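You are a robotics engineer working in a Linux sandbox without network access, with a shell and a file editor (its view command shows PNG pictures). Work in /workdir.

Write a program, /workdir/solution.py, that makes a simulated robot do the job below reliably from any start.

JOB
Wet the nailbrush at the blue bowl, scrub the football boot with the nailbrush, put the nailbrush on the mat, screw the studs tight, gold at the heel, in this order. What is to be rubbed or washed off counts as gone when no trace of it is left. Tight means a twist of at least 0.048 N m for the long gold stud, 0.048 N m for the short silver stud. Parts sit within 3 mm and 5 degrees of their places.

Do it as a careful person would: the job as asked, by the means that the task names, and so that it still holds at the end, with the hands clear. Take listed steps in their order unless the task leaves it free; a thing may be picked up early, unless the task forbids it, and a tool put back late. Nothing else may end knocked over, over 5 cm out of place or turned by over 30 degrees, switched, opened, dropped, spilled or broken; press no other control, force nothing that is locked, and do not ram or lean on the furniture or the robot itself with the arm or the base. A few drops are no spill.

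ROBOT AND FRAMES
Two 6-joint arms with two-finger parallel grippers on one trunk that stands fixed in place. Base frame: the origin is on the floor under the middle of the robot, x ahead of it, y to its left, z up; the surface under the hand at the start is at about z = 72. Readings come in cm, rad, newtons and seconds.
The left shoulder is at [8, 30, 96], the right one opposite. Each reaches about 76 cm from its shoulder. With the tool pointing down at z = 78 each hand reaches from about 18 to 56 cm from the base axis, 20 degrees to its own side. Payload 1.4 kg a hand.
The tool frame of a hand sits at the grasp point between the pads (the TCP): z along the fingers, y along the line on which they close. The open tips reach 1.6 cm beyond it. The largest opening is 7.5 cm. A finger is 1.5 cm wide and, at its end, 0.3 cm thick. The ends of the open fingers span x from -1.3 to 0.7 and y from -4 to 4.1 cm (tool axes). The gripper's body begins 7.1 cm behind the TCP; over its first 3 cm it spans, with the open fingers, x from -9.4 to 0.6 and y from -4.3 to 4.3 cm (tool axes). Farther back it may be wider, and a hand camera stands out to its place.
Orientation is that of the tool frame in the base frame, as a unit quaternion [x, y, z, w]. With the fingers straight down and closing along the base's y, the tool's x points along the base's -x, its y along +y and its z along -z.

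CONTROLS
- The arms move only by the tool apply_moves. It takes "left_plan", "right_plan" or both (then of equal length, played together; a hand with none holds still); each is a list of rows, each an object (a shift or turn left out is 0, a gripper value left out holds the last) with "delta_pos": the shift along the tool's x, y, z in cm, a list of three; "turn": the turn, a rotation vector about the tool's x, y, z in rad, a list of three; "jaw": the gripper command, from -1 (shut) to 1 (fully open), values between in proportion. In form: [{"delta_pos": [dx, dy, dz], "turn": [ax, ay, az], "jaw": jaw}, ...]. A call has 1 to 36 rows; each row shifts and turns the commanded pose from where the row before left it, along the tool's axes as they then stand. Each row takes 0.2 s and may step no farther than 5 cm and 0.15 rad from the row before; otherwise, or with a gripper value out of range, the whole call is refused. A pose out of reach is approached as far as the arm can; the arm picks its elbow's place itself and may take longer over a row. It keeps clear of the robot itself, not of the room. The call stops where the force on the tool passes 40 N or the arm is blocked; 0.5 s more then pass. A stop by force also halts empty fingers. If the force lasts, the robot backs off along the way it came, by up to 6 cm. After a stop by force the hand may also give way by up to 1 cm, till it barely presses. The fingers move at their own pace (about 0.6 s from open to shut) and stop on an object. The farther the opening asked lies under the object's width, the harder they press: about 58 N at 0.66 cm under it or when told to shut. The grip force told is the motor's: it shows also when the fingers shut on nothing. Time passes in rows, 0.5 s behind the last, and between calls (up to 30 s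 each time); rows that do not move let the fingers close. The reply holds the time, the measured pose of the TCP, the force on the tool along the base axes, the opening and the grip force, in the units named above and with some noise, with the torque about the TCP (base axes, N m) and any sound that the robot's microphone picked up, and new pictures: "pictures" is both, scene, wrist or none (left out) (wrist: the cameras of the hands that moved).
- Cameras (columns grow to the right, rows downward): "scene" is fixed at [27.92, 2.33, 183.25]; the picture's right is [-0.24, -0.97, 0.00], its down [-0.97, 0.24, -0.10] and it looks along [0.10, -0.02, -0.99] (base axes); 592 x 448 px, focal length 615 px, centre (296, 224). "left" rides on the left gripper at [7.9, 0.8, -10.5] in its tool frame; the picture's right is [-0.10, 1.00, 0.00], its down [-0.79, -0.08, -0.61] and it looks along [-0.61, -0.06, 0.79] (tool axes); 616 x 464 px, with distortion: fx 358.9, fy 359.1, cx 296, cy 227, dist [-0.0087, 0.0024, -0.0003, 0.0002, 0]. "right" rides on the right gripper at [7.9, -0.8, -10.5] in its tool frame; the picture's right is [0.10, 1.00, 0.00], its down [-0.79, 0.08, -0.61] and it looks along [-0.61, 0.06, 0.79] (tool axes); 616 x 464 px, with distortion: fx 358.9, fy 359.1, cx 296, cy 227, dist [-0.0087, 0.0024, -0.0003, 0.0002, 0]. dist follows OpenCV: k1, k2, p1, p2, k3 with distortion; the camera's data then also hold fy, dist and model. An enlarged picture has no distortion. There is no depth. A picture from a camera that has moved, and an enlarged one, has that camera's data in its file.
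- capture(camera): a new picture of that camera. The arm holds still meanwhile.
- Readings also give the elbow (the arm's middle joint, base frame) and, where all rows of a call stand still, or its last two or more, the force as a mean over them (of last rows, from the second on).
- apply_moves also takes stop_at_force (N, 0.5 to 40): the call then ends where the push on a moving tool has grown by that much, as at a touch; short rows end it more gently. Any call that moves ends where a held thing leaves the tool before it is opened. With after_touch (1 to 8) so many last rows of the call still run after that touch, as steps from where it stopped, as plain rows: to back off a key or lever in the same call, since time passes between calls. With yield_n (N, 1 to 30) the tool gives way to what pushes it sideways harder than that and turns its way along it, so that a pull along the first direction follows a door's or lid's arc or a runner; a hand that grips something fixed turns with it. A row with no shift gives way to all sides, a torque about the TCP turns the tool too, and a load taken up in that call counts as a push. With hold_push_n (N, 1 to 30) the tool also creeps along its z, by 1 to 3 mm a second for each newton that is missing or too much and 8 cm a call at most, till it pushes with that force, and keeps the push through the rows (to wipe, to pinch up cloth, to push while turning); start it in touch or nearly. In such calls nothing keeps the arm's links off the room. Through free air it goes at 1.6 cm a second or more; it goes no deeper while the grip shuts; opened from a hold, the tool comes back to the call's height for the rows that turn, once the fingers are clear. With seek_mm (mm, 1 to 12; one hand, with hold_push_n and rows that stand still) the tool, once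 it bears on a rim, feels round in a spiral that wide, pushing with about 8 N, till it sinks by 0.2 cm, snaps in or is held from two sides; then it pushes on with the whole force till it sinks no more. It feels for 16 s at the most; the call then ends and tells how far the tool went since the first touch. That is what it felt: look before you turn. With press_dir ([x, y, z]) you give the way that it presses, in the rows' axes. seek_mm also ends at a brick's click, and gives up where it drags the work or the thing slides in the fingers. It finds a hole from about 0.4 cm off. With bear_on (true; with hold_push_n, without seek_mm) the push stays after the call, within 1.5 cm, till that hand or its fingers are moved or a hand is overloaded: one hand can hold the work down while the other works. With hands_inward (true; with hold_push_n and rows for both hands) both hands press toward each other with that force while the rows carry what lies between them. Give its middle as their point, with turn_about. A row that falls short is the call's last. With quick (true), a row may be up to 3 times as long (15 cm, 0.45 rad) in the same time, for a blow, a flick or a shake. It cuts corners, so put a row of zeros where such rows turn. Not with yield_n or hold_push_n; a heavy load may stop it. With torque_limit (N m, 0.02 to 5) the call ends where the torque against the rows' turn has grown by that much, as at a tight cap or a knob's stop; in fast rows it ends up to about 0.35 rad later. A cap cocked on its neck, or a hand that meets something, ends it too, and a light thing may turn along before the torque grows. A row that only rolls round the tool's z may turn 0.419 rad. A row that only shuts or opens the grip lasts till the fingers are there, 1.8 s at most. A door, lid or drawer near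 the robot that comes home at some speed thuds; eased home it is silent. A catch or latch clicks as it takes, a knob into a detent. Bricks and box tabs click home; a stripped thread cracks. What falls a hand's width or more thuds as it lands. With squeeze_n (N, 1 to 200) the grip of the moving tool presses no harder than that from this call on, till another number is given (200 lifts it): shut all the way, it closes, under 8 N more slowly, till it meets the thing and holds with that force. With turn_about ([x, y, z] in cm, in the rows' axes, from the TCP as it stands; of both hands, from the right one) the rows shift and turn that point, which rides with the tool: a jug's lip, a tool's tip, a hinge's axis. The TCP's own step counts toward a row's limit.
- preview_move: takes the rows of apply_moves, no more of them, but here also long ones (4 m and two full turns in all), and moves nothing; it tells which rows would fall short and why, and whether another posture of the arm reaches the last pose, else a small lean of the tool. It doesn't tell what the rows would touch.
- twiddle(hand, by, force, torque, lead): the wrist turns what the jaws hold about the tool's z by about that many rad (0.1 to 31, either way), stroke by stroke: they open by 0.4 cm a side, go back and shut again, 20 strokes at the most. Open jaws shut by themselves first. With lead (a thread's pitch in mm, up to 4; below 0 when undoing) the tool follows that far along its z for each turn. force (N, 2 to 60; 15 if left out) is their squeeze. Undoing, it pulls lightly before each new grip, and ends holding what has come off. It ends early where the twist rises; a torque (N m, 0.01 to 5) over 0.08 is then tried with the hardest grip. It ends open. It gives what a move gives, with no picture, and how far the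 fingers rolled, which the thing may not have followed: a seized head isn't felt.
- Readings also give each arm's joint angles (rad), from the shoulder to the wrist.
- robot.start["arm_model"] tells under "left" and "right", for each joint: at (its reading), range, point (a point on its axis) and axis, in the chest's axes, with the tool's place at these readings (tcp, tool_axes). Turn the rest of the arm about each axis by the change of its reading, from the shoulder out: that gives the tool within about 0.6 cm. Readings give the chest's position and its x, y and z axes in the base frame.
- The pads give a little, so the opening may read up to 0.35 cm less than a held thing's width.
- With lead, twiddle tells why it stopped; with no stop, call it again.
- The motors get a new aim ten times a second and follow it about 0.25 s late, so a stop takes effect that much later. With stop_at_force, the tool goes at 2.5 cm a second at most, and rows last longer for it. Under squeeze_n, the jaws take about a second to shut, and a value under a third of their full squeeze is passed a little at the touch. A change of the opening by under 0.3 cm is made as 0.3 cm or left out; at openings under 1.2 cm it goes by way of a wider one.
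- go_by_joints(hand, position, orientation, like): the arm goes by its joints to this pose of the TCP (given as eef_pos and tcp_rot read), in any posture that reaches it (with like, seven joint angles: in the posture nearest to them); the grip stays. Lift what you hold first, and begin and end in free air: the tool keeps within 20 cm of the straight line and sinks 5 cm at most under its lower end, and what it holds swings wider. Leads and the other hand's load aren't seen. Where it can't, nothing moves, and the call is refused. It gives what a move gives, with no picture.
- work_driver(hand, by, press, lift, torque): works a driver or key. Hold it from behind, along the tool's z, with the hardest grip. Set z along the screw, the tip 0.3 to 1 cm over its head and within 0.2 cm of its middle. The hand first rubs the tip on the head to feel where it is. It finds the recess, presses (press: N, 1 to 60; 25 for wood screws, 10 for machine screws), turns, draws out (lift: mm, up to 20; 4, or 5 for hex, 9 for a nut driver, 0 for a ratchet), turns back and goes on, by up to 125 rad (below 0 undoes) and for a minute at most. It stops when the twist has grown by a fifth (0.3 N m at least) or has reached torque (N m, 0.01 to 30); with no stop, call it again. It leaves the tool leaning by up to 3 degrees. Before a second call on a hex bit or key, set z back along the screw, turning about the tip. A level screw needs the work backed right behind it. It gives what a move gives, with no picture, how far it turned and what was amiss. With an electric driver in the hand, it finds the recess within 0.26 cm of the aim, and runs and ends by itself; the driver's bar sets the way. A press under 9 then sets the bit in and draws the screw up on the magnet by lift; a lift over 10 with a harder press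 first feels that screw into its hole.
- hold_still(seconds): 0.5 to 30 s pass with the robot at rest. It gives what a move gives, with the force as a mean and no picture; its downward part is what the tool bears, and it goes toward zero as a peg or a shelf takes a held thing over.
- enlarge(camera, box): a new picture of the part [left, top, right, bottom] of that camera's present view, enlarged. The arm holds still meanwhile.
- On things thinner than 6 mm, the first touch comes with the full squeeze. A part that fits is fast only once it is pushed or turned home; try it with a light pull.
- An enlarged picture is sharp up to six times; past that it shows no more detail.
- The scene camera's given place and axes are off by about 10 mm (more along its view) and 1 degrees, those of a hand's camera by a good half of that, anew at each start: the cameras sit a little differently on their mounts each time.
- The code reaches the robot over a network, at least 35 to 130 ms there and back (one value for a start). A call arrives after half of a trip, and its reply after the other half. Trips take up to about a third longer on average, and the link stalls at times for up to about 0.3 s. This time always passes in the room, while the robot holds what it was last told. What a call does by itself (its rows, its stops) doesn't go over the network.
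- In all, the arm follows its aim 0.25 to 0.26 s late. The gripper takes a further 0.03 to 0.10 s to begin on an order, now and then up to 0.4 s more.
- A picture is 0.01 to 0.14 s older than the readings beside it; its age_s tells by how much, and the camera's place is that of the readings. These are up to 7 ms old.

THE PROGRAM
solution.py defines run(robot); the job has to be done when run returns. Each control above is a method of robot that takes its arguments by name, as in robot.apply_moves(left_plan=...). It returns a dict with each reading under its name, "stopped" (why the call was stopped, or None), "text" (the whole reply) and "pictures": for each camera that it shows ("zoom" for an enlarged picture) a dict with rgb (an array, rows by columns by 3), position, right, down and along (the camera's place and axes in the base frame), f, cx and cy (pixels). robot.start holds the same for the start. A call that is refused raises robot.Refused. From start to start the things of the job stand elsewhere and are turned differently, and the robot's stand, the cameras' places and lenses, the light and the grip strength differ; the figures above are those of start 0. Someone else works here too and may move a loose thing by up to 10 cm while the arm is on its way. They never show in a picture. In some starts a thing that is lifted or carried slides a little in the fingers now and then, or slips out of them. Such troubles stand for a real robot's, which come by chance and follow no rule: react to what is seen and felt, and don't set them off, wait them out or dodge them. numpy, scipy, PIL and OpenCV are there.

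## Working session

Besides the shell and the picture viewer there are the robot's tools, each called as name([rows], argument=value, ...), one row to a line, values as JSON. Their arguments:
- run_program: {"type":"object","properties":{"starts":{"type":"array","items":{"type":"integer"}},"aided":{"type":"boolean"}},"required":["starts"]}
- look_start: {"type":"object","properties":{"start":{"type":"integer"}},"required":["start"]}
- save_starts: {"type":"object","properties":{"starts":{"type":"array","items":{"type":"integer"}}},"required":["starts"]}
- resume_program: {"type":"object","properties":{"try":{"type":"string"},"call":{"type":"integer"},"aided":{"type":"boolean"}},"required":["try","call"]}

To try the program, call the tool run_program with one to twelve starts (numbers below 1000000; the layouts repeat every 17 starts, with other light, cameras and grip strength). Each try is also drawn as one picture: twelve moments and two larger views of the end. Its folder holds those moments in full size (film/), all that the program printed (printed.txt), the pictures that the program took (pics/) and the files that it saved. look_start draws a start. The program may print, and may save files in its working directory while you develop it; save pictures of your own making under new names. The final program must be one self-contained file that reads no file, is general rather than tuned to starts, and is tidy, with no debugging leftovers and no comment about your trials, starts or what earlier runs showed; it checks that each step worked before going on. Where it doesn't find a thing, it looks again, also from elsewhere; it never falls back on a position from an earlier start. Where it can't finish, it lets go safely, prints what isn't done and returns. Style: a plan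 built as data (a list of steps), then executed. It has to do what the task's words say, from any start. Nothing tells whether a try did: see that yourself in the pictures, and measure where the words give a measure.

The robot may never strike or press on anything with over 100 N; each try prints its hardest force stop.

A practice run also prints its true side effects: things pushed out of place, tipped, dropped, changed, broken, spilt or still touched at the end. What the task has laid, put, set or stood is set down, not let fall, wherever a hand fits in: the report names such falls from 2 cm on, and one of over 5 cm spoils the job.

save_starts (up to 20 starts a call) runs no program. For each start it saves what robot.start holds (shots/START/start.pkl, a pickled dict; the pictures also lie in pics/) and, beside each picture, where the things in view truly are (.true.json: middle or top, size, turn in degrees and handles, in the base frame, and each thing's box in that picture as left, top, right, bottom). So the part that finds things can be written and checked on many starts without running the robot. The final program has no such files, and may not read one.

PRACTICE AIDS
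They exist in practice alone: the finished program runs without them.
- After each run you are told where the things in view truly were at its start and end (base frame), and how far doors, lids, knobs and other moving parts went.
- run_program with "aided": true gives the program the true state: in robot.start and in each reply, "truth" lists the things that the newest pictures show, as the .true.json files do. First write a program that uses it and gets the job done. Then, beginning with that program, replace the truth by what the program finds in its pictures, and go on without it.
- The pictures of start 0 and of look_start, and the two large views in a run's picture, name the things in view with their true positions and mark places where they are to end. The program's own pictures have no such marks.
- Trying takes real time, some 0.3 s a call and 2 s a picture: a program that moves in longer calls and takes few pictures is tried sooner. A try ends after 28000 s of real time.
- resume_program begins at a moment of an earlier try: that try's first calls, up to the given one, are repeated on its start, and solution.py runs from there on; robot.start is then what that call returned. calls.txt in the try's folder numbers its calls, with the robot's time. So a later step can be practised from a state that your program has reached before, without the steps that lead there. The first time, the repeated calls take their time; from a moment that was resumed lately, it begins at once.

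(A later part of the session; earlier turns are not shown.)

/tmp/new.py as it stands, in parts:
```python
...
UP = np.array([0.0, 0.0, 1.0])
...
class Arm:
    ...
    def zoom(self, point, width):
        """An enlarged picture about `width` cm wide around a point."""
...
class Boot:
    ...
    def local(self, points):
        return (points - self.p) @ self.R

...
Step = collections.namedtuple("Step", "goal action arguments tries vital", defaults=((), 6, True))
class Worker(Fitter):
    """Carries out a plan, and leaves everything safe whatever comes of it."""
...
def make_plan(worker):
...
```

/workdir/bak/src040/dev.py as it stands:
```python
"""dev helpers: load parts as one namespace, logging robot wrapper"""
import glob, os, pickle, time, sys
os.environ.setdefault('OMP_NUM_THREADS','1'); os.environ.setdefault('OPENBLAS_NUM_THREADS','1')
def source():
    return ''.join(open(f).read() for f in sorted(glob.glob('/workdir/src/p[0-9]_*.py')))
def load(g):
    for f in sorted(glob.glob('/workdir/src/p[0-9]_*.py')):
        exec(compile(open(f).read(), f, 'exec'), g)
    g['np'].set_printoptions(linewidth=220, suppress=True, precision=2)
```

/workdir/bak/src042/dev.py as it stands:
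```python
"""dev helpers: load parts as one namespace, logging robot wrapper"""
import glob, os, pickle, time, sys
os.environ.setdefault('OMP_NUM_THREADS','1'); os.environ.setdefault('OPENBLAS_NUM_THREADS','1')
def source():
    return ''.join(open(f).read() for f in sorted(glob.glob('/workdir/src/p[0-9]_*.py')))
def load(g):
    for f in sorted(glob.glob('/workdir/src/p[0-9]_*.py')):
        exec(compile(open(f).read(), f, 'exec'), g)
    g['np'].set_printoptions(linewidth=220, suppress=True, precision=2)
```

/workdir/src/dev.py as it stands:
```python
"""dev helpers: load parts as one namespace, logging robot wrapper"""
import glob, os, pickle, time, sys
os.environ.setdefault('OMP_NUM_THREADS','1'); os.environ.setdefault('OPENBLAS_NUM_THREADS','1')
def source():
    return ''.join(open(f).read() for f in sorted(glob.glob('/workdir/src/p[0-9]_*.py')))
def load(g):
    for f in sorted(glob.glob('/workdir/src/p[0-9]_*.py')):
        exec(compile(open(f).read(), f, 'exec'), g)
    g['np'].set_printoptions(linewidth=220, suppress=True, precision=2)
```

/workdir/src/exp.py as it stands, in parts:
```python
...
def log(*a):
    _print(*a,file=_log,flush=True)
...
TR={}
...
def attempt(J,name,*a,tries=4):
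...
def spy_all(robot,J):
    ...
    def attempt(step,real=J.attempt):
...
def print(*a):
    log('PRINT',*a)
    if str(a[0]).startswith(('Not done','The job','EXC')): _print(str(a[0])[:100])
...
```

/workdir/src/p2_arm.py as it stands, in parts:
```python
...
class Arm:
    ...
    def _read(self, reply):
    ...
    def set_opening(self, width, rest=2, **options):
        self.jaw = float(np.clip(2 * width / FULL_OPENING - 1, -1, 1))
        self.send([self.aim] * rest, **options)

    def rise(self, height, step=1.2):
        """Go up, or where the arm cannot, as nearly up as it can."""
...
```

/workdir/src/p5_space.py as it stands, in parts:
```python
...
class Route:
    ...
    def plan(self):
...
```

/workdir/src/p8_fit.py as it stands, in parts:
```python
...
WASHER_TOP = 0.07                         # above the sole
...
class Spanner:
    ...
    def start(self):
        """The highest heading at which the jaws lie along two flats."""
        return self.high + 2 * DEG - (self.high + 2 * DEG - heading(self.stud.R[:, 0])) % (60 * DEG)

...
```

View /workdir/v/a.png

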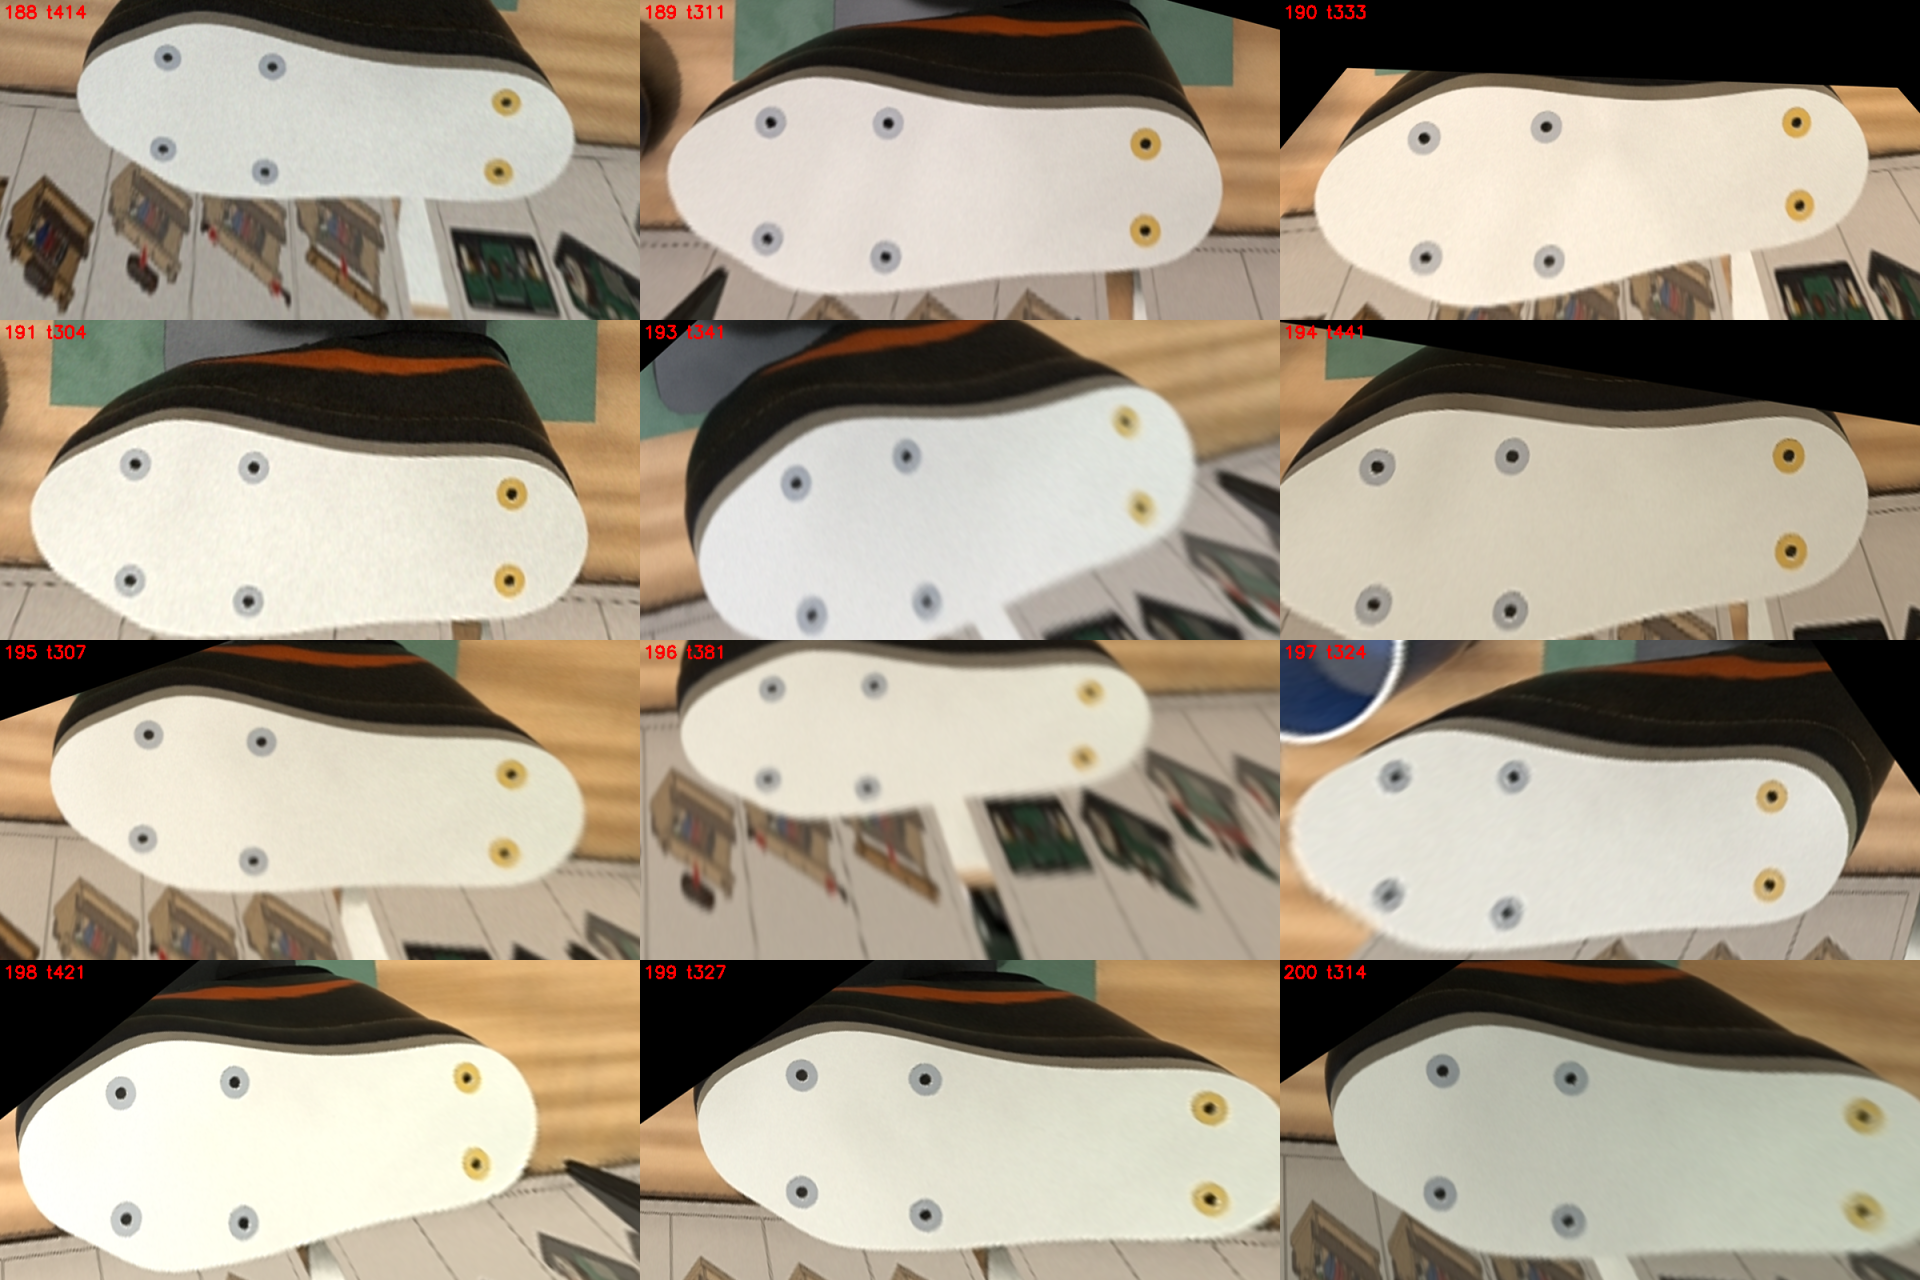

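```bash
cd /tmp; time python3 /tmp/b190.py 2>&1 | tail -40; cat /workdir/src/p7_look.py
```

```text
0.2985588055875433 [48.9  -0.81 73.94] 35.04466694204713 [0.26 0.51 0.82]
square_grips 3.1 0
square_grips 2.55 0
skew_grips 3.6 5
    -135 -35 0.06 0.0 0.0 7.0 6.9
    -135 -30 0.04 0.0 0.0 7.0 6.8
    -135 -25 0.03 0.0 0.0 7.0 6.8
    -135 -20 0.02 1.0 1.0 7.0 6.7
    -135 -15 0.01 1.0 1.0 7.0 6.6
skew_grips 3.2 11
    -135 -35 -0.06 0.0 0.0 9.7 6.9
    -135 -30 -0.06 0.0 0.0 9.7 6.8
    -135 -25 -0.05 0.0 0.0 9.7 6.8
    -135 -20 -0.05 1.0 1.0 9.7 6.7
    -135 -15 -0.15 1.0 1.0 9.7 6.6
    -135 -10 -0.25 1.0 1.0 10.0 6.5
16.0 3.6 lean 35 head -135
16.6 3.6 lean 35 head -135
17.2 3.6 lean 35 head -135
17.8 3.6 lean 35 head -135
18.4 3.6 lean 35 head -135
19.0 3.6 lean 35 head -135
19.6 3.6 lean 35 head -135
20.2 3.6 lean 35 head -135
20.8 3.6 lean 35 head -135
21.4 3.6 lean 35 head -135
22.0 3.6 lean 35 head -135
22.6 3.6 lean 35 head -135
23.2 3.6 lean 35 head -135
23.8 3.6 lean 35 head -135


# ---------------------------------------------------------------- looking round

# Where the hands wait while the table is searched: angle outward, radius, height, lean.
WAITING = [(0, 34, 97, 0), (70, 30, 99, 0), (-25, 32, 101, 0.15), (25, 42, 97, 0.4), (-10, 24, 97, -0.1)]
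WORK_AREA = np.array([48.0, 0.0, 0.0]), 36
CONVINCING = {"boot": 0.6, "bowl": 0.6, "brush": 0.6, "mat": 0.75}       # scores that end the search


def ring(middle, radius, count=12):
    return middle + radius * level(np.arange(count) * 2 * np.pi / count)


def disc(middle, radius):
    return np.vstack([ring(middle, radius), ring(middle, radius / 2, 6)])


class Station:
    """The two arms and the table in front of them."""

    def __init__(self, robot):
        self.robot, self.left, self.right = robot, Arm(robot, "left"), Arm(robot, "right")
        self.scene = Scene((self.left, self.right))

    def other(self, arm):
        return self.right if arm is self.left else self.left

    def park(self, arm, place=WAITING[1]):
        angle, radius, height, lean = place
        yaw = angle * DEG * np.sign(arm.base[1])
        pose = arm.base * [1, 1, 0] + radius * level(yaw) + height * UP, attitude(yaw, lean)
        if np.linalg.norm(arm.pose()[0] - pose[0]) > 3:
            self.scene.travel(arm, pose)

    def overview(self):
        picture = self.robot.capture(camera="scene")["pictures"]["scene"]
        return View(picture, solids=self.left.solids(1.0) + self.right.solids(1.0))

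    def note(self, name, place, yaw):
        if name == "boot":
            self.scene.boot = Boot(place, yaw)
        elif name == "bowl":
            self.scene.bowl = Rings(place, BOWL_RIM)
        elif name == "brush":
            self.scene.brush = Brush(place + 0.4 * UP, spin(UP, yaw))
        else:
            self.scene.mat = Body(place, spin(UP, yaw))

    def find_things(self):
        """Rough places of the large things, from the scene camera or else from the hands."""
        for arm in (self.left, self.right):
            arm.rise(max(WAITING[0][2] - arm.pose()[0][2], 0), step=4)
            arm.resync()
        found = dict.fromkeys(LOOKS, (0.0, None, 0.0))
        for place in WAITING:
            for arm in (self.left, self.right):
                self.park(arm, place)
            for look in (self.overview, self.left.look, self.right.look)[:1 if place in WAITING[:2] else 3]:
                missing = [name for name in LOOKS if found[name][0] < CONVINCING[name]]
                view = look() if missing else None
                for name in missing:
                    boot = Boot(*found["boot"][1:]) if found["boot"][0] > 0.4 else None
                    if boot or name != "mat":
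                        found[name] = max(found[name], spot(view, name, TABLE_HEIGHT, *WORK_AREA, boot), key=lambda f: f[0])
            if all(found[name][0] >= CONVINCING[name] for name in LOOKS):
                break
        for name, (score, place, yaw) in found.items():
            if score < 0.4:
                raise Trouble(f"the {name} was not found")
            self.note(name, place, yaw)

    def calibrate(self, arm, count):
        """Learn an arm's errors from several views of the boot's sockets."""
        boot = self.scene.boot
        self.park(self.other(arm))
        self.scene.studs, self.scene.searched = [], False
        arm.sightings, used = [], []
        for _ in range(count + 5):
            q, _, shown = self.scene.lookouts(arm, boot.sockets, (22, 27, 33, 40))
            q = q[shown.sum(1) == shown.sum(1).max()]
            apart = np.linalg.norm(q[:, None] - used, axis=2).min(1) if used else -np.linalg.norm(q - np.median(q, 0), axis=1)
            used.append(q[apart.argmax()])
            self.scene.travel(arm, arm.pose_at(used[-1]))
            if boot.sight(arm, arm.look()) or boot.sight(arm, arm.zoom(boot.p, 30)):
                arm.calibrate()
                if arm is self.left:
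                    self.anchor(arm)
            if len(arm.sightings) >= count:
                break
        arm.tips = finger_tips(arm)
        if len(arm.sightings) < count // 2 or arm.calibrate() > 2.0:
            raise Trouble(f"the {arm.side} hand could not make out the boot's sockets")

    def anchor(self, arm):
        """Put the boot where an arm sees it if that arm's foot is taken to stand right."""
        scene, turn = self.scene, spin(arm.chain.axes[0], -arm.error[0])

        def moved(points):
            return arm.base + (points - arm.error[6:9] * [1, 1, 0] - arm.base) @ turn.T

        for thing in (scene.bowl, scene.brush, scene.mat):
            thing.p = thing.p + moved(scene.boot.p) - scene.boot.p
        scene.boot.stand(moved(scene.boot.p), scene.boot.yaw + heading(turn[:, 0]))
        arm.sightings = [(q, sense, moved(marks), *rest) for q, sense, marks, *rest in arm.sightings]
        arm.error[[0, 6, 7]] = 0

    def visit(self, arm, points, distances, used, steep=0.5, screens=()):
        """Go to a lookout for points, away from the camera places in `used`; which of the points it shows."""
        q, eyes, shown = self.scene.lookouts(arm, points, distances, steep)
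        worth = (shown * (1 - unit(points - eyes[:, None])[..., 2])).mean(1) - 0.03 * np.linalg.norm(q - arm.q, axis=1)
        for eye in used:
            worth -= 0.6 * np.exp(-np.linalg.norm(eyes - eye, axis=1) / 10)
        for solid in screens:
            worth -= hidden(eyes, points.mean(0), solid)
        if arm.held:
            hands = arm.pose_at(q)[0]
            worth -= 0.012 * (hands[:, 2] - self.scene.ground(hands))
        used.append(eyes[worth.argmax()])
        self.scene.travel(arm, arm.pose_at(q[worth.argmax()]))
        return shown[worth.argmax()]

    def locate(self, arm, name):
        """Find the bowl or the mat anew with a hand camera."""
        scene = self.scene
        self.park(self.other(arm))
        near = getattr(scene, name).p
        for radius in (7, 14, 22):
            points, used = disc(near, radius), []
            for _ in range(2):
                shown = self.visit(arm, points, (19 + radius, 26 + radius), used)
                points = points if shown.all() else points[~shown]
                view = arm.look()
                score, place, yaw = spot(view, name, scene.table, near, radius + 5, scene.boot)
                if score > 0.5:
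                    self.note(name, place, yaw)
                    if name == "mat" or self.see_bowl(view, 1.2) or score > 0.75:
                        return
            self.park(arm)
            score, place, _ = spot(self.overview(), name, scene.table, *WORK_AREA, scene.boot)
            near = place if score > 0.5 else near
        raise Trouble(f"the {name} was not found")

    def see_bowl(self, view, doubt):
        """Whether a picture shows the bowl about where it is believed to be; if so, note its place."""
        guess = self.scene.bowl
        sketch, reaches = Sketch(view, guess.p), (0.8, 0.5, 0.5, 0.3, 0.3, 0.2, 0.2)
        fits = [refine(guess.placed(place, guess.R), [sketch], reaches, ((0.3, 0.3, 0.03), (0.002, 0.002, 0.2)))
                for place in (guess.p, *ring(guess.p, doubt, 6))]
        fits = [seen for seen in fits if seen.score > 0.28 and abs(seen.p[2] - guess.p[2]) < 0.9 and bowl_colours(view, seen)]
        self.scene.bowl = max(fits, key=lambda seen: seen.score, default=guess)
        return bool(fits)

    def find_brush(self, arm):
        """Find the brush anew with a hand's camera, or else with the other one's; the hand that saw it."""
        for looker in (arm, self.other(arm)):
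            if not looker.held and self.look_for_brush(looker):
                return looker
        raise Trouble("the brush was not found")

    def look_for_brush(self, arm):
        """Whether pictures from two places or more show the brush, however it lies."""
        scene, near = self.scene, self.scene.brush.middle
        self.park(self.other(arm))
        arm.set_opening(FULL_OPENING)
        for radius in (9, 14, 22):
            views, places, used = [], [], []
            for attempt in range(4):
                wide = 7 if views else radius
                self.visit(arm, disc(near, wide), (19 + wide, 26 + wide), used, 0.5, scene.screens()[:1])
                view = arm.look()
                place = red_spot(view, scene, near, wide + 12)
                if place is None and attempt and not views:
                    break
                if place is not None:
                    views, places = views + [view], places + [place]
                    near = crossing([view.p for view in views], places)
                if len(views) > 1 and self.make_out_brush(views, near):
                    return True
            self.park(arm)
            place = red_spot(self.overview(), scene, near, 99)
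            near = near if place is None else place
        return False

    def make_out_brush(self, views, near):
        """Whether pictures agree on the brush near a place; if so, note how it lies."""
        silhouettes = [Silhouette(view, near, self.scene.screens()) for view in views]
        free = any_brush(silhouettes, near)
        flat, upright = lying_level(free)
        flat = fit_brush(flat, silhouettes, np.r_[[0.5] * 3, 0.2 * upright])
        brush = flat if flat.score > free.score - 0.035 else free
        if brush.score > 0.5:
            self.scene.brush = brush
        return brush.score > 0.5

    def see_brush(self, arm):
        """Whether a new picture shows the brush about where it is believed to be; if so, note its place."""
        guess, upright = self.scene.brush, lying_level(self.scene.brush)[1]
        silhouette = Silhouette(arm.look(), guess.middle, self.scene.screens() + self.other(arm).solids())
        seen = fit_brush(guess, [silhouette], np.r_[np.where(upright, 0.1, 0.4), np.where(upright, 0.1, 0.008)])
        if seen.score > min(0.6, 0.65 * guess.score or 1):
            self.scene.brush = seen
        return self.scene.brush is seen


# ---------------------------------------------------------------- finding the studs

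KINDS = ("gold", "gold", "silver", "silver", "silver", "silver")      # by socket
NEAR_AREA, WIDE_AREA = ((-25, -22), (1, 24)), ((-26, -42), (14, 27))
SOLE_AREA = (-5, -13), (5, 13)
DOUBTFUL, SEEN, SURE = 0.21, 0.26, 0.34   # scores of a stud's outline


def blobs(view, boot, area, height, grain=0.15):
    """Places on a level sheet that differ in colour from all that lies round them, each with its contrast."""
    x, y = (np.arange(low - 2.5, high + 2.5, grain) for low, high in zip(*area))
    points = boot.world(np.stack(np.meshgrid(x, y, [height], indexing="ij"), -1)[:, :, 0])
    known = view.shows(points.reshape(-1, 3)).reshape(points.shape[:2]) & (np.linalg.norm(points - view.p, axis=2) < 45)
    red, green, blue = np.moveaxis(np.log(view.colours(points, grain) + 10), -1, 0)
    look = cv2.GaussianBlur(np.dstack([red - green, 0.6 * (blue - green), 0.12 * green]), (0, 0), 0.7)
    look[~ndimage.binary_erosion(known, iterations=2)] = np.nan
    shifts = np.round(ring(0, 1.75 / grain, 16)[:, :2]).astype(int)
    gaps = np.sort([np.linalg.norm(look - np.roll(look, shift, (0, 1)), axis=2) for shift in shifts], axis=0)
    odd = ndimage.gaussian_filter(ndimage.median_filter(np.where(np.isfinite(gaps[8]), gaps[0], 0), 7), 2)
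    peaks = (odd == ndimage.maximum_filter(odd, int(3 / grain))) & (odd > 0.055)
    return list(zip(odd[peaks], points[peaks]))


def kind_at(view, place):
    patch = np.stack(np.meshgrid(*[np.linspace(-0.45, 0.45, 12)] * 2), -1) @ view.R[:, :2].T
    _, green, blue = view.colours(place + patch, 0.05).T + 5
    return "gold" if np.median(blue / green) < 0.55 else "silver"


def best_match(sketch, guesses, span, keep):
    """The stud that fits a picture best, of some guesses that may be up to `span` cm off."""
    rough = [refine(stud, [sketch], (0.15, 0.1, 0.1, 0.06), (0.7, 0.12)) for stud in recognise(sketch, guesses, span, keep)]
    rough = sorted(rough, key=lambda stud: -stud.score)[:3]
    return max((search(stud, [sketch], tilts=np.array([-7, 0, 7]) * DEG) for stud in rough), key=lambda stud: stud.score)


def turned(stud, angle):
    return stud.placed(stud.p, stud.R @ spin(UP, angle))


def named_like(stud, model):
    """The same stud with its corners numbered as in a model."""
    return turned(stud, np.round(heading(model.R[:, 0] @ stud.R) / (60 * DEG)) * 60 * DEG)


def stands_at(stud, seat):
    return stud.tilt < 8 * DEG and np.linalg.norm((stud.p - seat)[:2]) < 0.5 and abs(stud.p[2] - seat[2]) < 1.0


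class Surveyor(Station):
    """Finds the studs with the left hand's camera."""

    def __init__(self, robot):
        super().__init__(robot)
        self.screwed, self.seats = {}, {}

    def close_up(self, place, width, skip=None):
        view = self.left.zoom(place, width)
        view.solids += self.scene.solids(skip)
        return Sketch(view, place)

    def examine(self, place, known=None, span=1.0):
        """The stud near a place in a new close picture, however it lies."""
        sketch = self.close_up(place, 5 + 2 * span, known)
        kind = known.kind if known else kind_at(sketch.view, place)
        guesses = [stud.placed(stud.p - stud.middle + place, stud.R) for stud in resting_poses(kind)]
        found = best_match(sketch, guesses, span, 12)
        same = best_match(sketch, [known], span, 1) if known else found
        end_on = abs(unit(same.p - sketch.view.p) @ same.axis) > 0.85
        return same if same.score > found.score - (0.1 if end_on else 0.02) and same.score > SEEN else found

    def watch(self, stud, span=0.5, turns=(0,)):
        """A stud that lies about as believed, in a new close picture; and that picture."""
        sketch = self.close_up(stud.middle, 4.5 + span, stud)
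        guesses = [turned(stud, angle * DEG) for angle in turns]
        seen = max(best_match(sketch, guesses, span, 3), search(stud, [sketch], (-0.1, 0, 0.1)), key=lambda s: s.score)
        ray = unit(seen.middle - sketch.view.p)
        farther = (seen.middle - stud.middle) @ ray
        if seen.score < 1.3 * stud.sureness and abs(farther) < 1.2:
            seen.p = seen.p - farther * ray / (1 + (seen.score / stud.sureness) ** 12)
            seen = search(seen, [sketch], (-0.05, 0, 0.05), fixed=ray)
        seen.sureness = max(seen.score, 0.98 * stud.sureness)
        return named_like(seen, stud), sketch

    def rest(self, stud):
        """Put a seen stud down on what lies under it."""
        boot, bottom = self.scene.boot, stud.hull()[:, 2].min()
        floors = self.scene.ground(ring(stud.middle, 0.6))
        if stud.tilt < 10 * DEG and np.linalg.norm((boot.holes - stud.p)[:, :2], axis=1).min() < 0.6:
            floors = np.array([0, -PIN]) + boot.holes[0, 2]
        stud.p = stud.p + (floors[abs(floors - bottom).argmin()] - bottom) * UP
        return stud

    def survey(self):
        """Find all studs that are not screwed in, first where they belong and then all over the table."""
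        arm, scene, boot, used = self.left, self.scene, self.scene.boot, []
        scene.studs, scene.searched = list(self.screwed.values()), False
        self.park(self.right)
        arm.set_opening(FULL_OPENING)
        for (left, near), (right, far) in (NEAR_AREA, SOLE_AREA, NEAR_AREA, WIDE_AREA):
            points = boot.world(list(itertools.product(np.arange(left, right, 3), np.arange(near, far, 3), [0])))
            points[:, 2] = 1 + scene.ground(points - (right - left > 12) * 5 * UP)
            for _ in range(5):
                if len(points) and len(scene.studs) < len(KINDS):
                    points = points[~self.visit(arm, points, (24, 30), used, 0.75)]
                    self.note_studs(arm.look())
        scene.searched = True

    def note_studs(self, view):
        """Add the new studs that a picture shows; doubtful ones only if they show from another side as well."""
        scene, doubtful = self.scene, []
        view.solids += scene.solids() + ([scene.brush.solid(0.7)] if scene.brush else [])
        found = blobs(view, scene.boot, WIDE_AREA, BOARD + 0.9) + blobs(view, scene.boot, SOLE_AREA, 0.9)
        for _, place in sorted(found, key=lambda blob: -blob[0])[:8]:
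            ray = unit(place - view.p)
            if all(np.linalg.norm(np.cross(known.middle - view.p, ray)) > 1.4 for known in scene.studs + doubtful):
                stud = self.examine(place)
                height = stud.p[2]
                grounded = abs(self.rest(stud).p[2] - height) < 1.2
                if grounded and stud.score > SURE:
                    self.add_stud(stud)
                elif grounded and stud.score > DOUBTFUL:
                    doubtful.append(stud)
        for stud in sorted(doubtful, key=lambda stud: -stud.score):
            if self.missing(stud.kind):
                self.visit(self.left, ring(stud.middle, 2.5), (16, 21, 28, 36), [view.p], 0.5, scene.solids())
                seen = self.examine(stud.middle, stud)
                if seen.score > SEEN and np.linalg.norm(seen.middle - stud.middle) < 1.3:
                    self.add_stud(self.rest(max(seen, stud, key=lambda stud: stud.score)))

    def missing(self, kind):
        return sum(stud.kind == kind for stud in self.scene.studs) < KINDS.count(kind)

    def add_stud(self, stud):
        """Note a stud, and count it as started if it stands in a socket of its kind."""
        if self.missing(stud.kind):
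            self.scene.studs.append(stud)
            for socket, seat in self.seats.items():
                if KINDS[socket] == stud.kind and stands_at(stud, seat):
                    self.screwed.setdefault(socket, stud)
real	0m5.166s
user	0m4.775s
sys	0m0.317s
```

```bash
cd /tmp; time timeout 500 python3 /tmp/fz.py 5 30 2>&1 | tail -20; cd /workdir; cat runs/042_start190/printed.txt | head -60; sed -n 350,380p runs/042_start190/calls.txt | cut -c1-200
```

```text
ok L11 gold t90 at [-16.8  -4.9]: take(7.1 hl102) lay(t90) take(6.7 hl53)
ok L16 gold t180 at [-10.    2.6]: take(8.7 hl-131) lay(t109) take(7.1 hl87) lay(t90) take(5.9 hl58) lay(t40) take(0.4 hl34)
ok L7 silver t180 at [-12.1 -12. ]: take(7.6 hl163) lay(t120) take(6.4 hl95) lay(t40) take(0.4 hl39)
ok L6 silver t90 at [-13.6 -16.5]: take(7.0 hl94) lay(t40) take(0.9 hl37)
ok L11 silver t120 at [ -8.  -12.5]: take(7.9 hl-76) lay(t90) take(7.3 hl53)
ok L5 silver t180 at [-14.6  12.2]: take(9.1 hl-158) lay(t120) take(7.9 hl117) lay(t90) take(6.7 hl56) lay(t0) take(1.1 hl49)
screw a silver stud tight in the near middle socket: the stud is not where it was
screw a silver stud tight in the near middle socket: the stud is not where it was
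screw a silver stud tight in the near middle socket: the stud is not where it was
screw a silver stud tight in the near middle socket: the stud is not where it was
screw a silver stud tight in the near middle socket: the stud is not where it was
screw a silver stud tight in the near middle socket: the stud is not where it was
screw a silver stud tight in the near middle socket: the stud is not where it was
screw a silver stud tight in the near middle socket: the stud is not where it was
screw a silver stud tight in the near middle socket: the stud is not where it was
screw a silver stud tight in the near middle socket: the stud is not where it was
screw a silver stud tight in the near middle socket: the stud is not where it was
screw a silver stud tight in the near middle socket: the stud is not where it was
Not done: screw a silver stud tight in the near middle socket
350 707.4 s apply_moves
351 708.8 s apply_moves
352 716.2 s apply_moves
353 717.0 s go_by_joints
354 717.8 s apply_moves
355 717.8 s enlarge
356 719.6 s apply_moves
357 720.8 s apply_moves
358 722.2 s apply_moves
359 723.2 s apply_moves
360 724.0 s apply_moves
361 724.1 s enlarge
362 725.3 s apply_moves
363 726.3 s apply_moves
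364 727.3 s apply_moves
365 728.1 s apply_moves
366 728.2 s enlarge
367 729.9 s apply_moves
368 731.1 s apply_moves
369 732.3 s apply_moves
370 733.1 s go_by_joints
371 733.9 s apply_moves
372 734.0 s enlarge
373 736.2 s apply_moves
374 743.4 s apply_moves
375 744.2 s go_by_joints
376 745.0 s apply_moves
377 745.2 s enlarge
378 747.0 s apply_moves
379 748.0 s apply_moves
380 749.1 s apply_moves
real	0m31.449s
user	0m30.763s
sys	0m0.558s
```

```bash
cd /workdir; cat > solution.py <<'E'
import sys; sys.path.insert(0,'/workdir/src')
import dev,pickle,time; dev.load(globals()); exec(open('/workdir/src/exp.py').read())
@guard
def run(robot):
    J=Worker(robot); spy_all(robot,J); plan=make_plan(J)
    J.attempt(plan[0]); J.attempt(plan[7])
    sc=J.scene
    J.seats[4]=sc.boot.sockets[4]+WASHER_TOP*UP
    J.attempt(Step('survey',J.survey))
    log('screwed',list(J.screwed),[(s.kind,sc.boot.local(s.middle)) for s in sc.studs])
    J.tight.add(4)
    state={'on':True}
    def best_take(stud,socket,real=J.best_take):
        r=real(stud,socket)
        l=sc.boot.local(stud.middle)
        if state['on'] and not TR.get('quiet') and np.hypot(l[0]+1.6,l[1]+14.6)>4: return (r[0]+50,*r[1:])
        return r
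    J.best_take=best_take
    def lay_stud(place,real=J.lay_stud):
        state['on']=False; return real(place)
    J.lay_stud=lay_stud
    J.attempt(Step('fetch',J.fetch,(5,)))
    J.attempt(Step('clear',J.withdraw))
E
python3 - <<'E'
import json,glob
for f in sorted(glob.glob('/workdir/runs/042_start190/pics/4[01]*zoom.json'))[:14]:
    j=json.load(open(f)); print(f[-16:],{k:j[k] for k in j if k in('position','along','clock','time')})
E
```

```text
cs/400_zoom.json {'position': [37.32, -10.58, 77.89], 'along': [0.7475, 0.6613, -0.063]}
cs/406_zoom.json {'position': [37.46, -11.03, 75.4], 'along': [0.7509, 0.6592, -0.0396]}
cs/411_zoom.json {'position': [37.15, -10.66, 75.04], 'along': [0.7696, 0.6384, -0.0137]}
cs/417_zoom.json {'position': [37.64, -10.74, 77.94], 'along': [0.7443, 0.6653, -0.0593]}
```

resume_program(try="042_start190", call=376, aided=true)

```text
start 190: the program ran to its end; ended at 745 s after 0 calls; force stops 0; side effects: none; picture: runs/043_start190/film.png
truly, at the start (base frame, cm): nailbrush middle [38.0, -23.5, 74.1], turned 91.0 degrees; blue bowl middle [58.7, -20.3, 74.5], turned -5.0 degrees; football boot middle [50.0, 14.0, 82.0], turned -90.0 degrees; mat top [36.5, -20.0, 72.3], turned -90.0 degrees; long gold stud middle [33.5, 24.5, 73.8], turned -76.0 degrees; long gold stud middle [40.5, 8.6, 74.1], turned -23.0 degrees; short silver stud middle [35.3, 30.7, 73.9], turned -113.0 degrees; short silver stud middle [39.5, 19.3, 73.9], turned 62.0 degrees; short silver stud middle [35.4, 2.2, 73.8], turned 48.0 degrees; short silver stud middle [48.4, -1.2, 73.9], turned -46.0 degrees; iron shoe last middle [50.0, 14.0, 79.0], turned -90.0 degrees; small green work board middle [45.0, 14.0, 72.9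], turned -90.0 degrees
truly, at the end (base frame, cm): nailbrush middle [35.9, -19.1, 74.1], turned -100.0 degrees; blue bowl middle [58.7, -20.3, 74.5], turned -5.0 degrees; football boot middle [50.1, 13.9, 82.0], turned -90.0 degrees; mat top [36.5, -20.0, 72.3], turned -90.0 degrees; long gold stud middle [33.5, 24.5, 73.8], turned -76.0 degrees; long gold stud middle [40.5, 8.6, 74.1], turned -23.0 degrees; short silver stud middle [52.7, 5.4, 86.9], turned 63.0 degrees; short silver stud middle [39.6, 19.3, 73.9], turned 61.0 degrees; short silver stud middle [48.7, -0.6, 73.8], turned -33.0 degrees; small green work board middle [45.1, 13.9, 72.9], turned -90.0 degrees; iron shoe last middle [50.1, 13.9, 79.0], turned -90.0 degrees
EXC
```

```bash
cd /workdir; cat runs/043_start190/log.txt runs/043_start190/printed.txt
```

```text
Traceback (most recent call last):
  File "<string>", line 24, in run
  File "solution.py", line 5, in run
    J=Worker(robot); spy_all(robot,J); plan=make_plan(J)
  File "/workdir/src/p8_fit.py", line 81, in __init__
    super().__init__(robot)
    ~~~~~~~~~~~~~~~~^^^^^^^
  File "/workdir/src/p7_wash.py", line 58, in __init__
    super().__init__(robot)
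    ~~~~~~~~~~~~~~~~^^^^^^^
  File "/workdir/src/p7_look.py", line 259, in __init__
    super().__init__(robot)
    ~~~~~~~~~~~~~~~~^^^^^^^
  File "/workdir/src/p7_look.py", line 23, in __init__
    self.robot, self.left, self.right = robot, Arm(robot, "left"), Arm(robot, "right")
                                               ~~~^^^^^^^^^^^^^^^
  File "/workdir/src/p2_arm.py", line 47, in __init__
    view = View(start["pictures"][side])
                ~~~~~~~~~~~~~~~~~^^^^^^
KeyError: 'left'

PRINT EXC KeyError('left')
EXC
```

```bash
cd /workdir; sed -n 1,110p src/p2_arm.py; ls shots | tr '\n' ' '
```

```text
# ---------------------------------------------------------------- one soft arm with its camera

TIP = np.array([0.55, 0.0, 1.5])          # fingertip corner that the hand camera sees, tool frame
TIP_HALF = 0.13                           # from the pad to the middle of that corner
FULL_OPENING = 7.5
BACKLASH = np.array([0.17, 0.06, 0.04, 0.04, 0.1, 0.08]) * DEG
STICKING = np.array([2.2, 3.0, 3.0, 3.0, 2.5, 2.5]) * 1e-3
GIVE = 1 / np.array([80, 80, 80, 15, 10, 10])      # rad per N m
# Unknowns of the calibration: joint zeros, foot shift, camera shift, camera turn, sag, backlash.
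SPREAD = np.r_[[0.04] * 6, [2.0] * 3, [0.8] * 3, [0.012] * 3, 0.0005, [0.0008] * 6]


def hand_solids(pose, opening):
    """The palm and the fingers as convex solids, for what they hide from a camera."""
    solids = [block(pose, (-9.6, -6, -12), (0.8, 6, -5.0))]
    for side in (-1, 1):
        normals = np.array([[0, -side, 0], [0, side, 0.42], [0, 0, 1], [1, 0, 0.03], [-1, 0, 0.7], [0, 0, -1]])
        offsets = np.array([0.03 - opening / 2, opening / 2 + 1.1, 1.68, 0.72, 2.1, 5.1])
        normals = normals @ pose[1].T
        solids.append((normals, offsets + normals @ pose[0]))
    return solids


def wrist_solids(pose):
    return [block(pose, (-9.6, -5, -19), (1, 5, -9)), block(pose, (0, -2.5, -14), (10, 2.5, -9))]


class Arm:
    """Moves the true fingertips through true poses, in spite of friction and wrong joint zeros."""

    def __init__(self, robot, side):
        self.robot, self.side = robot, side
        start = robot.start
        self.chain = Chain(start["arm_model"][side], np.array(start["chest position"]))
        self.base = self.chain.points[0]
        self.error = np.zeros(len(SPREAD))
        self.friction = np.array([[5.0, 2.4, 18.0, 13.0, 11.0, 11.0], [5.0, 2.2, 14.0, 13.0, 11.0, 11.0]]) * 1e-3
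        self.sense = np.zeros(6)
        self.sightings = []
        self.tips = self.held = None
        self.jaw, self.astray = 1.0, False
        self.q = self.chain.home
        self._read(start)
        self.aim = self.q.copy()
        view = View(start["pictures"][side])
        p, R = self.chain.forward(self.q)[:2]
        self.mount = R.T @ (view.p - p), R.T @ view.R
        self.lens = view
        self.brightest = np.zeros(view.rgb.shape[:2], np.uint8)

    # -- model

    def _read(self, reply):
        q = np.array(reply[self.side + "_joint angles"])[self.chain.index]
        J = self.chain.jacobian(q)[:3]
        miss = np.array(reply[self.side + "_eef_pos"]) - self.chain.forward(q)[0]
        q = q + J.T @ np.linalg.solve(J @ J.T + 500 * np.eye(3), miss)
        self.moved, self.q = q - self.q, q
        self.opening = reply[self.side + "_opening"]
        return reply

    def _bias(self, q, sense, error):
        bias = error[:6] - (BACKLASH + error[16:]) * sense + 0 * q
        bias[..., 1] += error[15] * (self.chain.shoulder_load(q) - 8)
        return bias

    def pose_at(self, q, sense=0.0, error=None):
        error = self.error if error is None else error
        p, R = self.chain.forward(q + self._bias(q, sense, error))[:2]
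        return p + error[6:9], R

    def pose(self):
        return self.pose_at(self.q, self.sense)

    def joints(self, p, R):
        """Motor angles that put the true tool at a pose (backlash aside)."""
        q = self.chain.inverse(p - self.error[6:9], R)
        return q - self._bias(q, 0.0, self.error)

    def camera(self, pose=None, error=None):
        """Pose of the hand camera for a pose of the tool; in the tool's own frame without one."""
        error = self.error if error is None else error
        p, R = pose or (np.zeros(3), np.eye(3))
        return p + R @ (self.mount[0] + error[9:12]), R @ self.mount[1] @ from_vector(error[12:15])

    def calibrate(self):
        """Fit the arm's and the camera's errors to all landmarks seen so far and to the fingertips."""
        seen = self.sightings[-24:] + self.sightings[:-24][:12]
        q, sense = np.array([s[0] for s in seen]), np.array([s[1] for s in seen])

        def slopes(points, p, R):
            d = (points - p) @ R
            return (d[:, :2] / d[:, 2:]).ravel()

        whiten = []
        for (_, _, points, _, noise), p, R in zip(seen, *self.camera(self.pose_at(q, sense))):
            here = slopes(points, p, R)
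            play = [slopes(points, p + d, R) - here for d in 0.035 * np.eye(3)]
            play += [slopes(points, p, from_vector(d) @ R) - here for d in 0.0015 * np.eye(3)]
            spread = np.array(play).T @ np.array(play) + noise ** 2 * np.eye(len(here))
            whiten.append(np.linalg.inv(np.linalg.cholesky(spread)))
        tips = TIP + np.outer([-1, 1], [0, FULL_OPENING / 2 + TIP_HALF, 0])

        def misfit(x):
            error = x * SPREAD
            cameras = zip(*self.camera(self.pose_at(q, sense, error), error))
            parts = [w @ (slopes(s[2], *c) - s[3].ravel()) for w, s, c in zip(whiten, seen, cameras)]
            if self.tips is not None:
0 1 10 11 12 13 14 15 16 2 3 4 5 6 7 8 9 
```

save_starts(starts=[190])

```text
shots/190: start.pkl, pics/000_scene.true.json, pics/000_right.true.json, pics/000_left.true.json
```

```bash
cd /workdir; python3 - <<'E'
s=open('solution.py').read()
s=s.replace("    J=Worker(robot); spy_all(robot,J); plan=make_plan(J)\n","""    class Proxy:
        def __getattr__(self,n): return getattr(real,n)
    real=robot; robot=Proxy(); robot.start=pickle.load(open('/workdir/shots/190/start.pkl','rb'))
    J=Worker(robot); r=real.hold_still(seconds=0.5)
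    for arm in (J.left,J.right):
        arm._read(r); arm.aim=arm.q.copy(); arm.jaw=float(np.clip(2*arm.opening/7.5-1,-1,1))
    spy_all(robot,J); plan=make_plan(J)
    J.left.rise(3,step=.7)
""")
s=s.replace("    J.attempt(plan[0]); J.attempt(plan[7])\n","    J.attempt(plan[0]); J.left.set_opening(7.5); J.attempt(plan[7])\n")
open('solution.py','w').write(s)
E
cat src/cloudpickle_.py | head -40; sed -n 110,260p src/p2_arm.py
```

```text
import pickle,io,numpy as np
KINDS=('Arm','Chain','View','Boot','Body','Rings','Stud','Brush','Scene')
def dump(J,name,G):
    table=[];ids={}
    def enc(o):
        if type(o).__name__ in KINDS:
            if id(o) not in ids:
                ids[id(o)]=len(table); table.append(None)
                table[ids[id(o)]]=(type(o).__name__,{k:enc(v) for k,v in o.__dict__.items() if k not in('robot','reply') and not callable(v)})
            return ('@',ids[id(o)])
        if isinstance(o,list): return [enc(x) for x in o]
        if type(o) is tuple: return tuple(enc(x) for x in o)
        if isinstance(o,dict): return {k:enc(v) for k,v in o.items()}
        return o
    top={k:enc(v) for k,v in J.__dict__.items() if k not in('robot','known','debug') and not callable(v)}
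    pickle.dump((table,top),open(name,'wb'))
def load(robot,name,C,G):
    table,top=pickle.load(open(name,'rb')); objs=[G[k].__new__(G[k]) for k,_ in table]
    def dec(o):
        if isinstance(o,tuple) and len(o)==2 and isinstance(o[0],str) and o[0]=='@': return objs[o[1]]
        if isinstance(o,list): return [dec(x) for x in o]
        if type(o) is tuple: return tuple(dec(x) for x in o)
        if isinstance(o,dict): return {k:dec(v) for k,v in o.items()}
        return o
    for x,(k,d) in zip(objs,table):
        x.__dict__.update(dec(d))
        if k=='Arm': x.robot=robot; x.reply=robot.start if robot else None
    J=C.__new__(C); J.__dict__.update(dec(top)); J.robot=robot; J.known={}; return J
            if self.tips is not None:
                parts.append((slopes(tips, *self.camera(None, error)) - self.tips.ravel()) / 0.0005)
            return np.concatenate(parts + [x])

        fit = least_squares(misfit, self.error / SPREAD, loss="soft_l1", f_scale=2.5, max_nfev=15)
        self.error = fit.x * SPREAD
        return float(np.sqrt(np.mean(fit.fun ** 2)))

    # -- pictures

    def view(self, picture):
        return View(picture, self.camera(self.pose()), hand_solids(self.pose(), self.opening))

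    def solids(self, pad=0.0):
        """The hand and the links as convex solids."""
        joints = self.chain.forward(self.q + self.error[:6])[2] + self.error[6:9]
        solids = hand_solids(self.pose(), self.opening) + wrist_solids(self.pose())
        for a, b in zip(joints[1:4], joints[2:5]):
            R = Rotation.align_vectors([unit(b - a)], [UP])[0].as_matrix()
            solids.append(block((a, R), (-4, -4, -3), (4, 4, np.linalg.norm(b - a) + 3)))
        return [(normals, offsets + pad) for normals, offsets in solids]

    def in_view(self, points):
        """Which points of the tool frame the hand camera shows, with room to spare."""
        self.lens.p, self.lens.R = self.camera()
        rows, columns = np.mgrid[:self.lens.size[1]:8, :self.lens.size[0]:8]
        far = self.lens.p + 30 * self.lens.rays(np.stack([columns.ravel(), rows.ravel()], -1))
        solids = hand_solids((np.zeros(3), np.eye(3)), self.opening) + ([self.held.solid()] if self.held else [])
        free = ndimage.binary_erosion(self.lens.shows(far, solids).reshape(rows.shape), iterations=2)
        at = np.clip(np.round(self.lens.pixels(points) / 8).astype(int), 0, np.array(free.shape[::-1]) - 1)
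        return free[at[..., 1], at[..., 0]]

    def look(self):
        view = self.view(self.robot.capture(camera=self.side)["pictures"][self.side])
        if self.opening > FULL_OPENING - 0.1:
            self.brightest = np.maximum(self.brightest, view.rgb.max(2))
        if self.held:
            view.solids.append(self.load().solid())
        return view

    def load(self):
        return self.held.carried(self.pose())

    def zoom(self, point, width):
        """An enlarged picture about `width` cm wide around a point."""
        self.lens.p, self.lens.R = self.camera(self.pose())
        size = self.lens.size
        half = size / 2 * np.clip(width * self.lens.scale(point) / size[0], 1 / 6, 1.0)
        middle = np.clip(self.lens.pixels(point), half, size - half)
        box = [float(v) for v in np.r_[middle - half, middle + half]]
        return self.view(self.robot.enlarge(camera=self.side, box=box)["pictures"]["zoom"])

    # -- motion

    def _drag(self, q, sense):
        """How far the aim has to lead each joint to keep it moving."""
        drag = np.where(sense < 0, self.friction[0], self.friction[1]) * sense
        drag[..., 1] *= np.maximum(self.chain.shoulder_load(q), 3.0)
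        return drag

    def _rows(self, aims, jaws):
        rows, last = [], self.chain.forward(self.aim)[:2]
        for pose, jaw in zip(zip(*self.chain.forward(np.array(aims))[:2]), jaws):
            for p, R in between(last, pose, 4.9, 0.148):
                rows.append({"delta_pos": (last[1].T @ (p - last[0])).tolist(),
                             "turn": to_vector(last[1].T @ R).tolist(), "jaw": float(jaw)})
                last = p, R
        return rows

    def send(self, aims, jaws=None, **options):
        """Play motor aims, one to a row."""
        jaws = [self.jaw] * len(aims) if jaws is None else jaws
        rows = self._rows(aims, jaws)
        for first in range(0, len(rows), 36):
            reply = self._read(self.robot.apply_moves(**{self.side + "_plan": rows[first:first + 36]}, **options))
            if reply["stopped"]:
                self.aim, self.jaw, self.astray = self.q.copy(), jaws[-1], True
                raise Stopped(reply["stopped"])
        self.aim, self.jaw = np.array(aims[-1]), jaws[-1]
        ahead = (self.aim - self.q) / (0.6 * self._drag(self.q, np.ones(6)))
        self.sense = np.where(abs(self.moved) > 0.001, np.clip(ahead, -1, 1), self.sense)

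    def aims(self, path):
        """Motor aims that lead the joints through a row of postures."""
        if not (self.chain.margin(path) > -0.02).all():
            raise Trouble(f"the {self.side} arm cannot reach there")
        lash = BACKLASH + self.error[16:]
        sense, last, aims = self.sense, self.q - lash * self.sense, []
        for q in path:
            sense = np.clip(sense + (q - last) / 0.002, -1, 1)
            aims.append(q + lash * sense + self._drag(q, sense))
            last = q
        return list(np.clip(aims, self.chain.range[:, 0] + 0.003, self.chain.range[:, 1] - 0.003))

    def follow(self, poses, rest=1, jaws=None, **options):
        aims = self.aims(self.joints(*stack(poses)))
        self.send(aims + aims[-1:] * rest, jaws and list(jaws) + jaws[-1:] * rest, **options)

    def push(self, poses, forces, about):
        """Go through poses while the tool point `about` pushes with a force (N) at each."""
        path = self.joints(*stack(poses))
        give = [GIVE * (force @ self.chain.jacobian(q, about)[:3]) / 100 for q, force in zip(path, forces)]
        self.send(list(np.clip(np.add(self.aims(path), give), *(self.chain.range + [0.003, -0.003]).T)))

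    def line(self, pose, step=4.0, turn=0.13, about=(0, 0, 0), **options):
        self.follow(between(self.pose(), pose, step, turn, about), **options)

    def set_opening(self, width, rest=2, **options):
        self.jaw = float(np.clip(2 * width / FULL_OPENING - 1, -1, 1))
        self.send([self.aim] * rest, **options)

    def rise(self, height, step=1.2):
        """Go up, or where the arm cannot, as nearly up as it can."""
        p, R = self.pose()
        inward = unit((self.base - p) * [1, 1, 0])
        for way in (UP, UP + 0.5 * inward, UP - 0.5 * inward, UP - R[:, 2], UP + inward, UP - inward, 0.5 * UP):
            poses = between((p, R), (p + height * way, R), step)
            if (self.chain.margin(self.joints(*stack(poses))) > -0.02).all():
                return self.follow(poses)

    def resync(self):
        """Make the robot's aim and the one kept here the same again; in free air only."""
        self.aim = np.clip(self.q, self.chain.range[:, 0] + 0.01, self.chain.range[:, 1] - 0.01)
        p, R = self.chain.forward(self.aim)[:2]
        like = np.zeros(7)
        like[self.chain.index] = self.aim
        self._read(self.robot.go_by_joints(hand=self.side, position=p.tolist(), like=like.tolist(),
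                                           orientation=Rotation.from_matrix(R).as_quat().tolist()))
        self.astray = False

    def back_off(self):
        """Get free after a stop: a little up, then in step with the robot again."""
        self.rise(3)
        self.resync()

    def nudge(self, miss, about, weight):
        """A small correction by as few joints as will do, since each of them sticks and slips."""
        A, b = weight @ self.chain.jacobian(self.q, about), weight @ miss
        best = (b @ b * 0.8, np.zeros(6))
        doubt = STICKING + 0.5 * BACKLASH
        for used in itertools.product((False, True), repeat=6):
            used, step = np.array(used), np.zeros(6)
            if used.any():
                B = A[:, used]
                step[used] = np.linalg.solve(B.T @ B + 2 * np.eye(used.sum()), B.T @ b)
                cost = ((A @ step - b) ** 2).sum() + 0.3 * ((B * doubt[used]) ** 2).sum()
                best = min(best, (cost, step), key=lambda c: c[0])
        step = best[1]
        if not step.any():
            return False
        sense = np.where(step != 0, np.sign(step), self.sense)
```

resume_program(try="042_start190", call=376, aided=true)

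```text
start 190: the program ran to its end; ended at 1006 s after 159 calls; force stops 0; side effects: none; picture: runs/045_start190/film.png
truly, at the start (base frame, cm): nailbrush middle [38.0, -23.5, 74.1], turned 91.0 degrees; blue bowl middle [58.7, -20.3, 74.5], turned -5.0 degrees; football boot middle [50.0, 14.0, 82.0], turned -90.0 degrees; mat top [36.5, -20.0, 72.3], turned -90.0 degrees; long gold stud middle [33.5, 24.5, 73.8], turned -76.0 degrees; long gold stud middle [40.5, 8.6, 74.1], turned -23.0 degrees; short silver stud middle [35.3, 30.7, 73.9], turned -113.0 degrees; short silver stud middle [39.5, 19.3, 73.9], turned 62.0 degrees; short silver stud middle [35.4, 2.2, 73.8], turned 48.0 degrees; short silver stud middle [48.4, -1.2, 73.9], turned -46.0 degrees; iron shoe last middle [50.0, 14.0, 79.0], turned -90.0 degrees; small green work board middle [45.0, 14.0, 72.9], turned -90.0 degrees
truly, at the end (base frame, cm): nailbrush middle [35.9, -19.1, 74.1], turned -100.0 degrees; blue bowl middle [58.7, -20.3, 74.5], turned -5.0 degrees; football boot middle [50.1, 13.9, 82.0], turned -90.0 degrees; mat top [36.5, -20.0, 72.3], turned -90.0 degrees; long gold stud middle [33.5, 24.5, 73.8], turned -76.0 degrees; long gold stud middle [40.5, 8.6, 74.1], turned -23.0 degrees; short silver stud middle [52.7, 5.4, 86.9], turned 63.0 degrees; short silver stud middle [39.6, 19.3, 73.9], turned 61.0 degrees; short silver stud middle [35.4, 2.2, 73.8], turned 47.0 degrees; short silver stud middle [41.6, -3.9, 73.9], turned -42.0 degrees
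```

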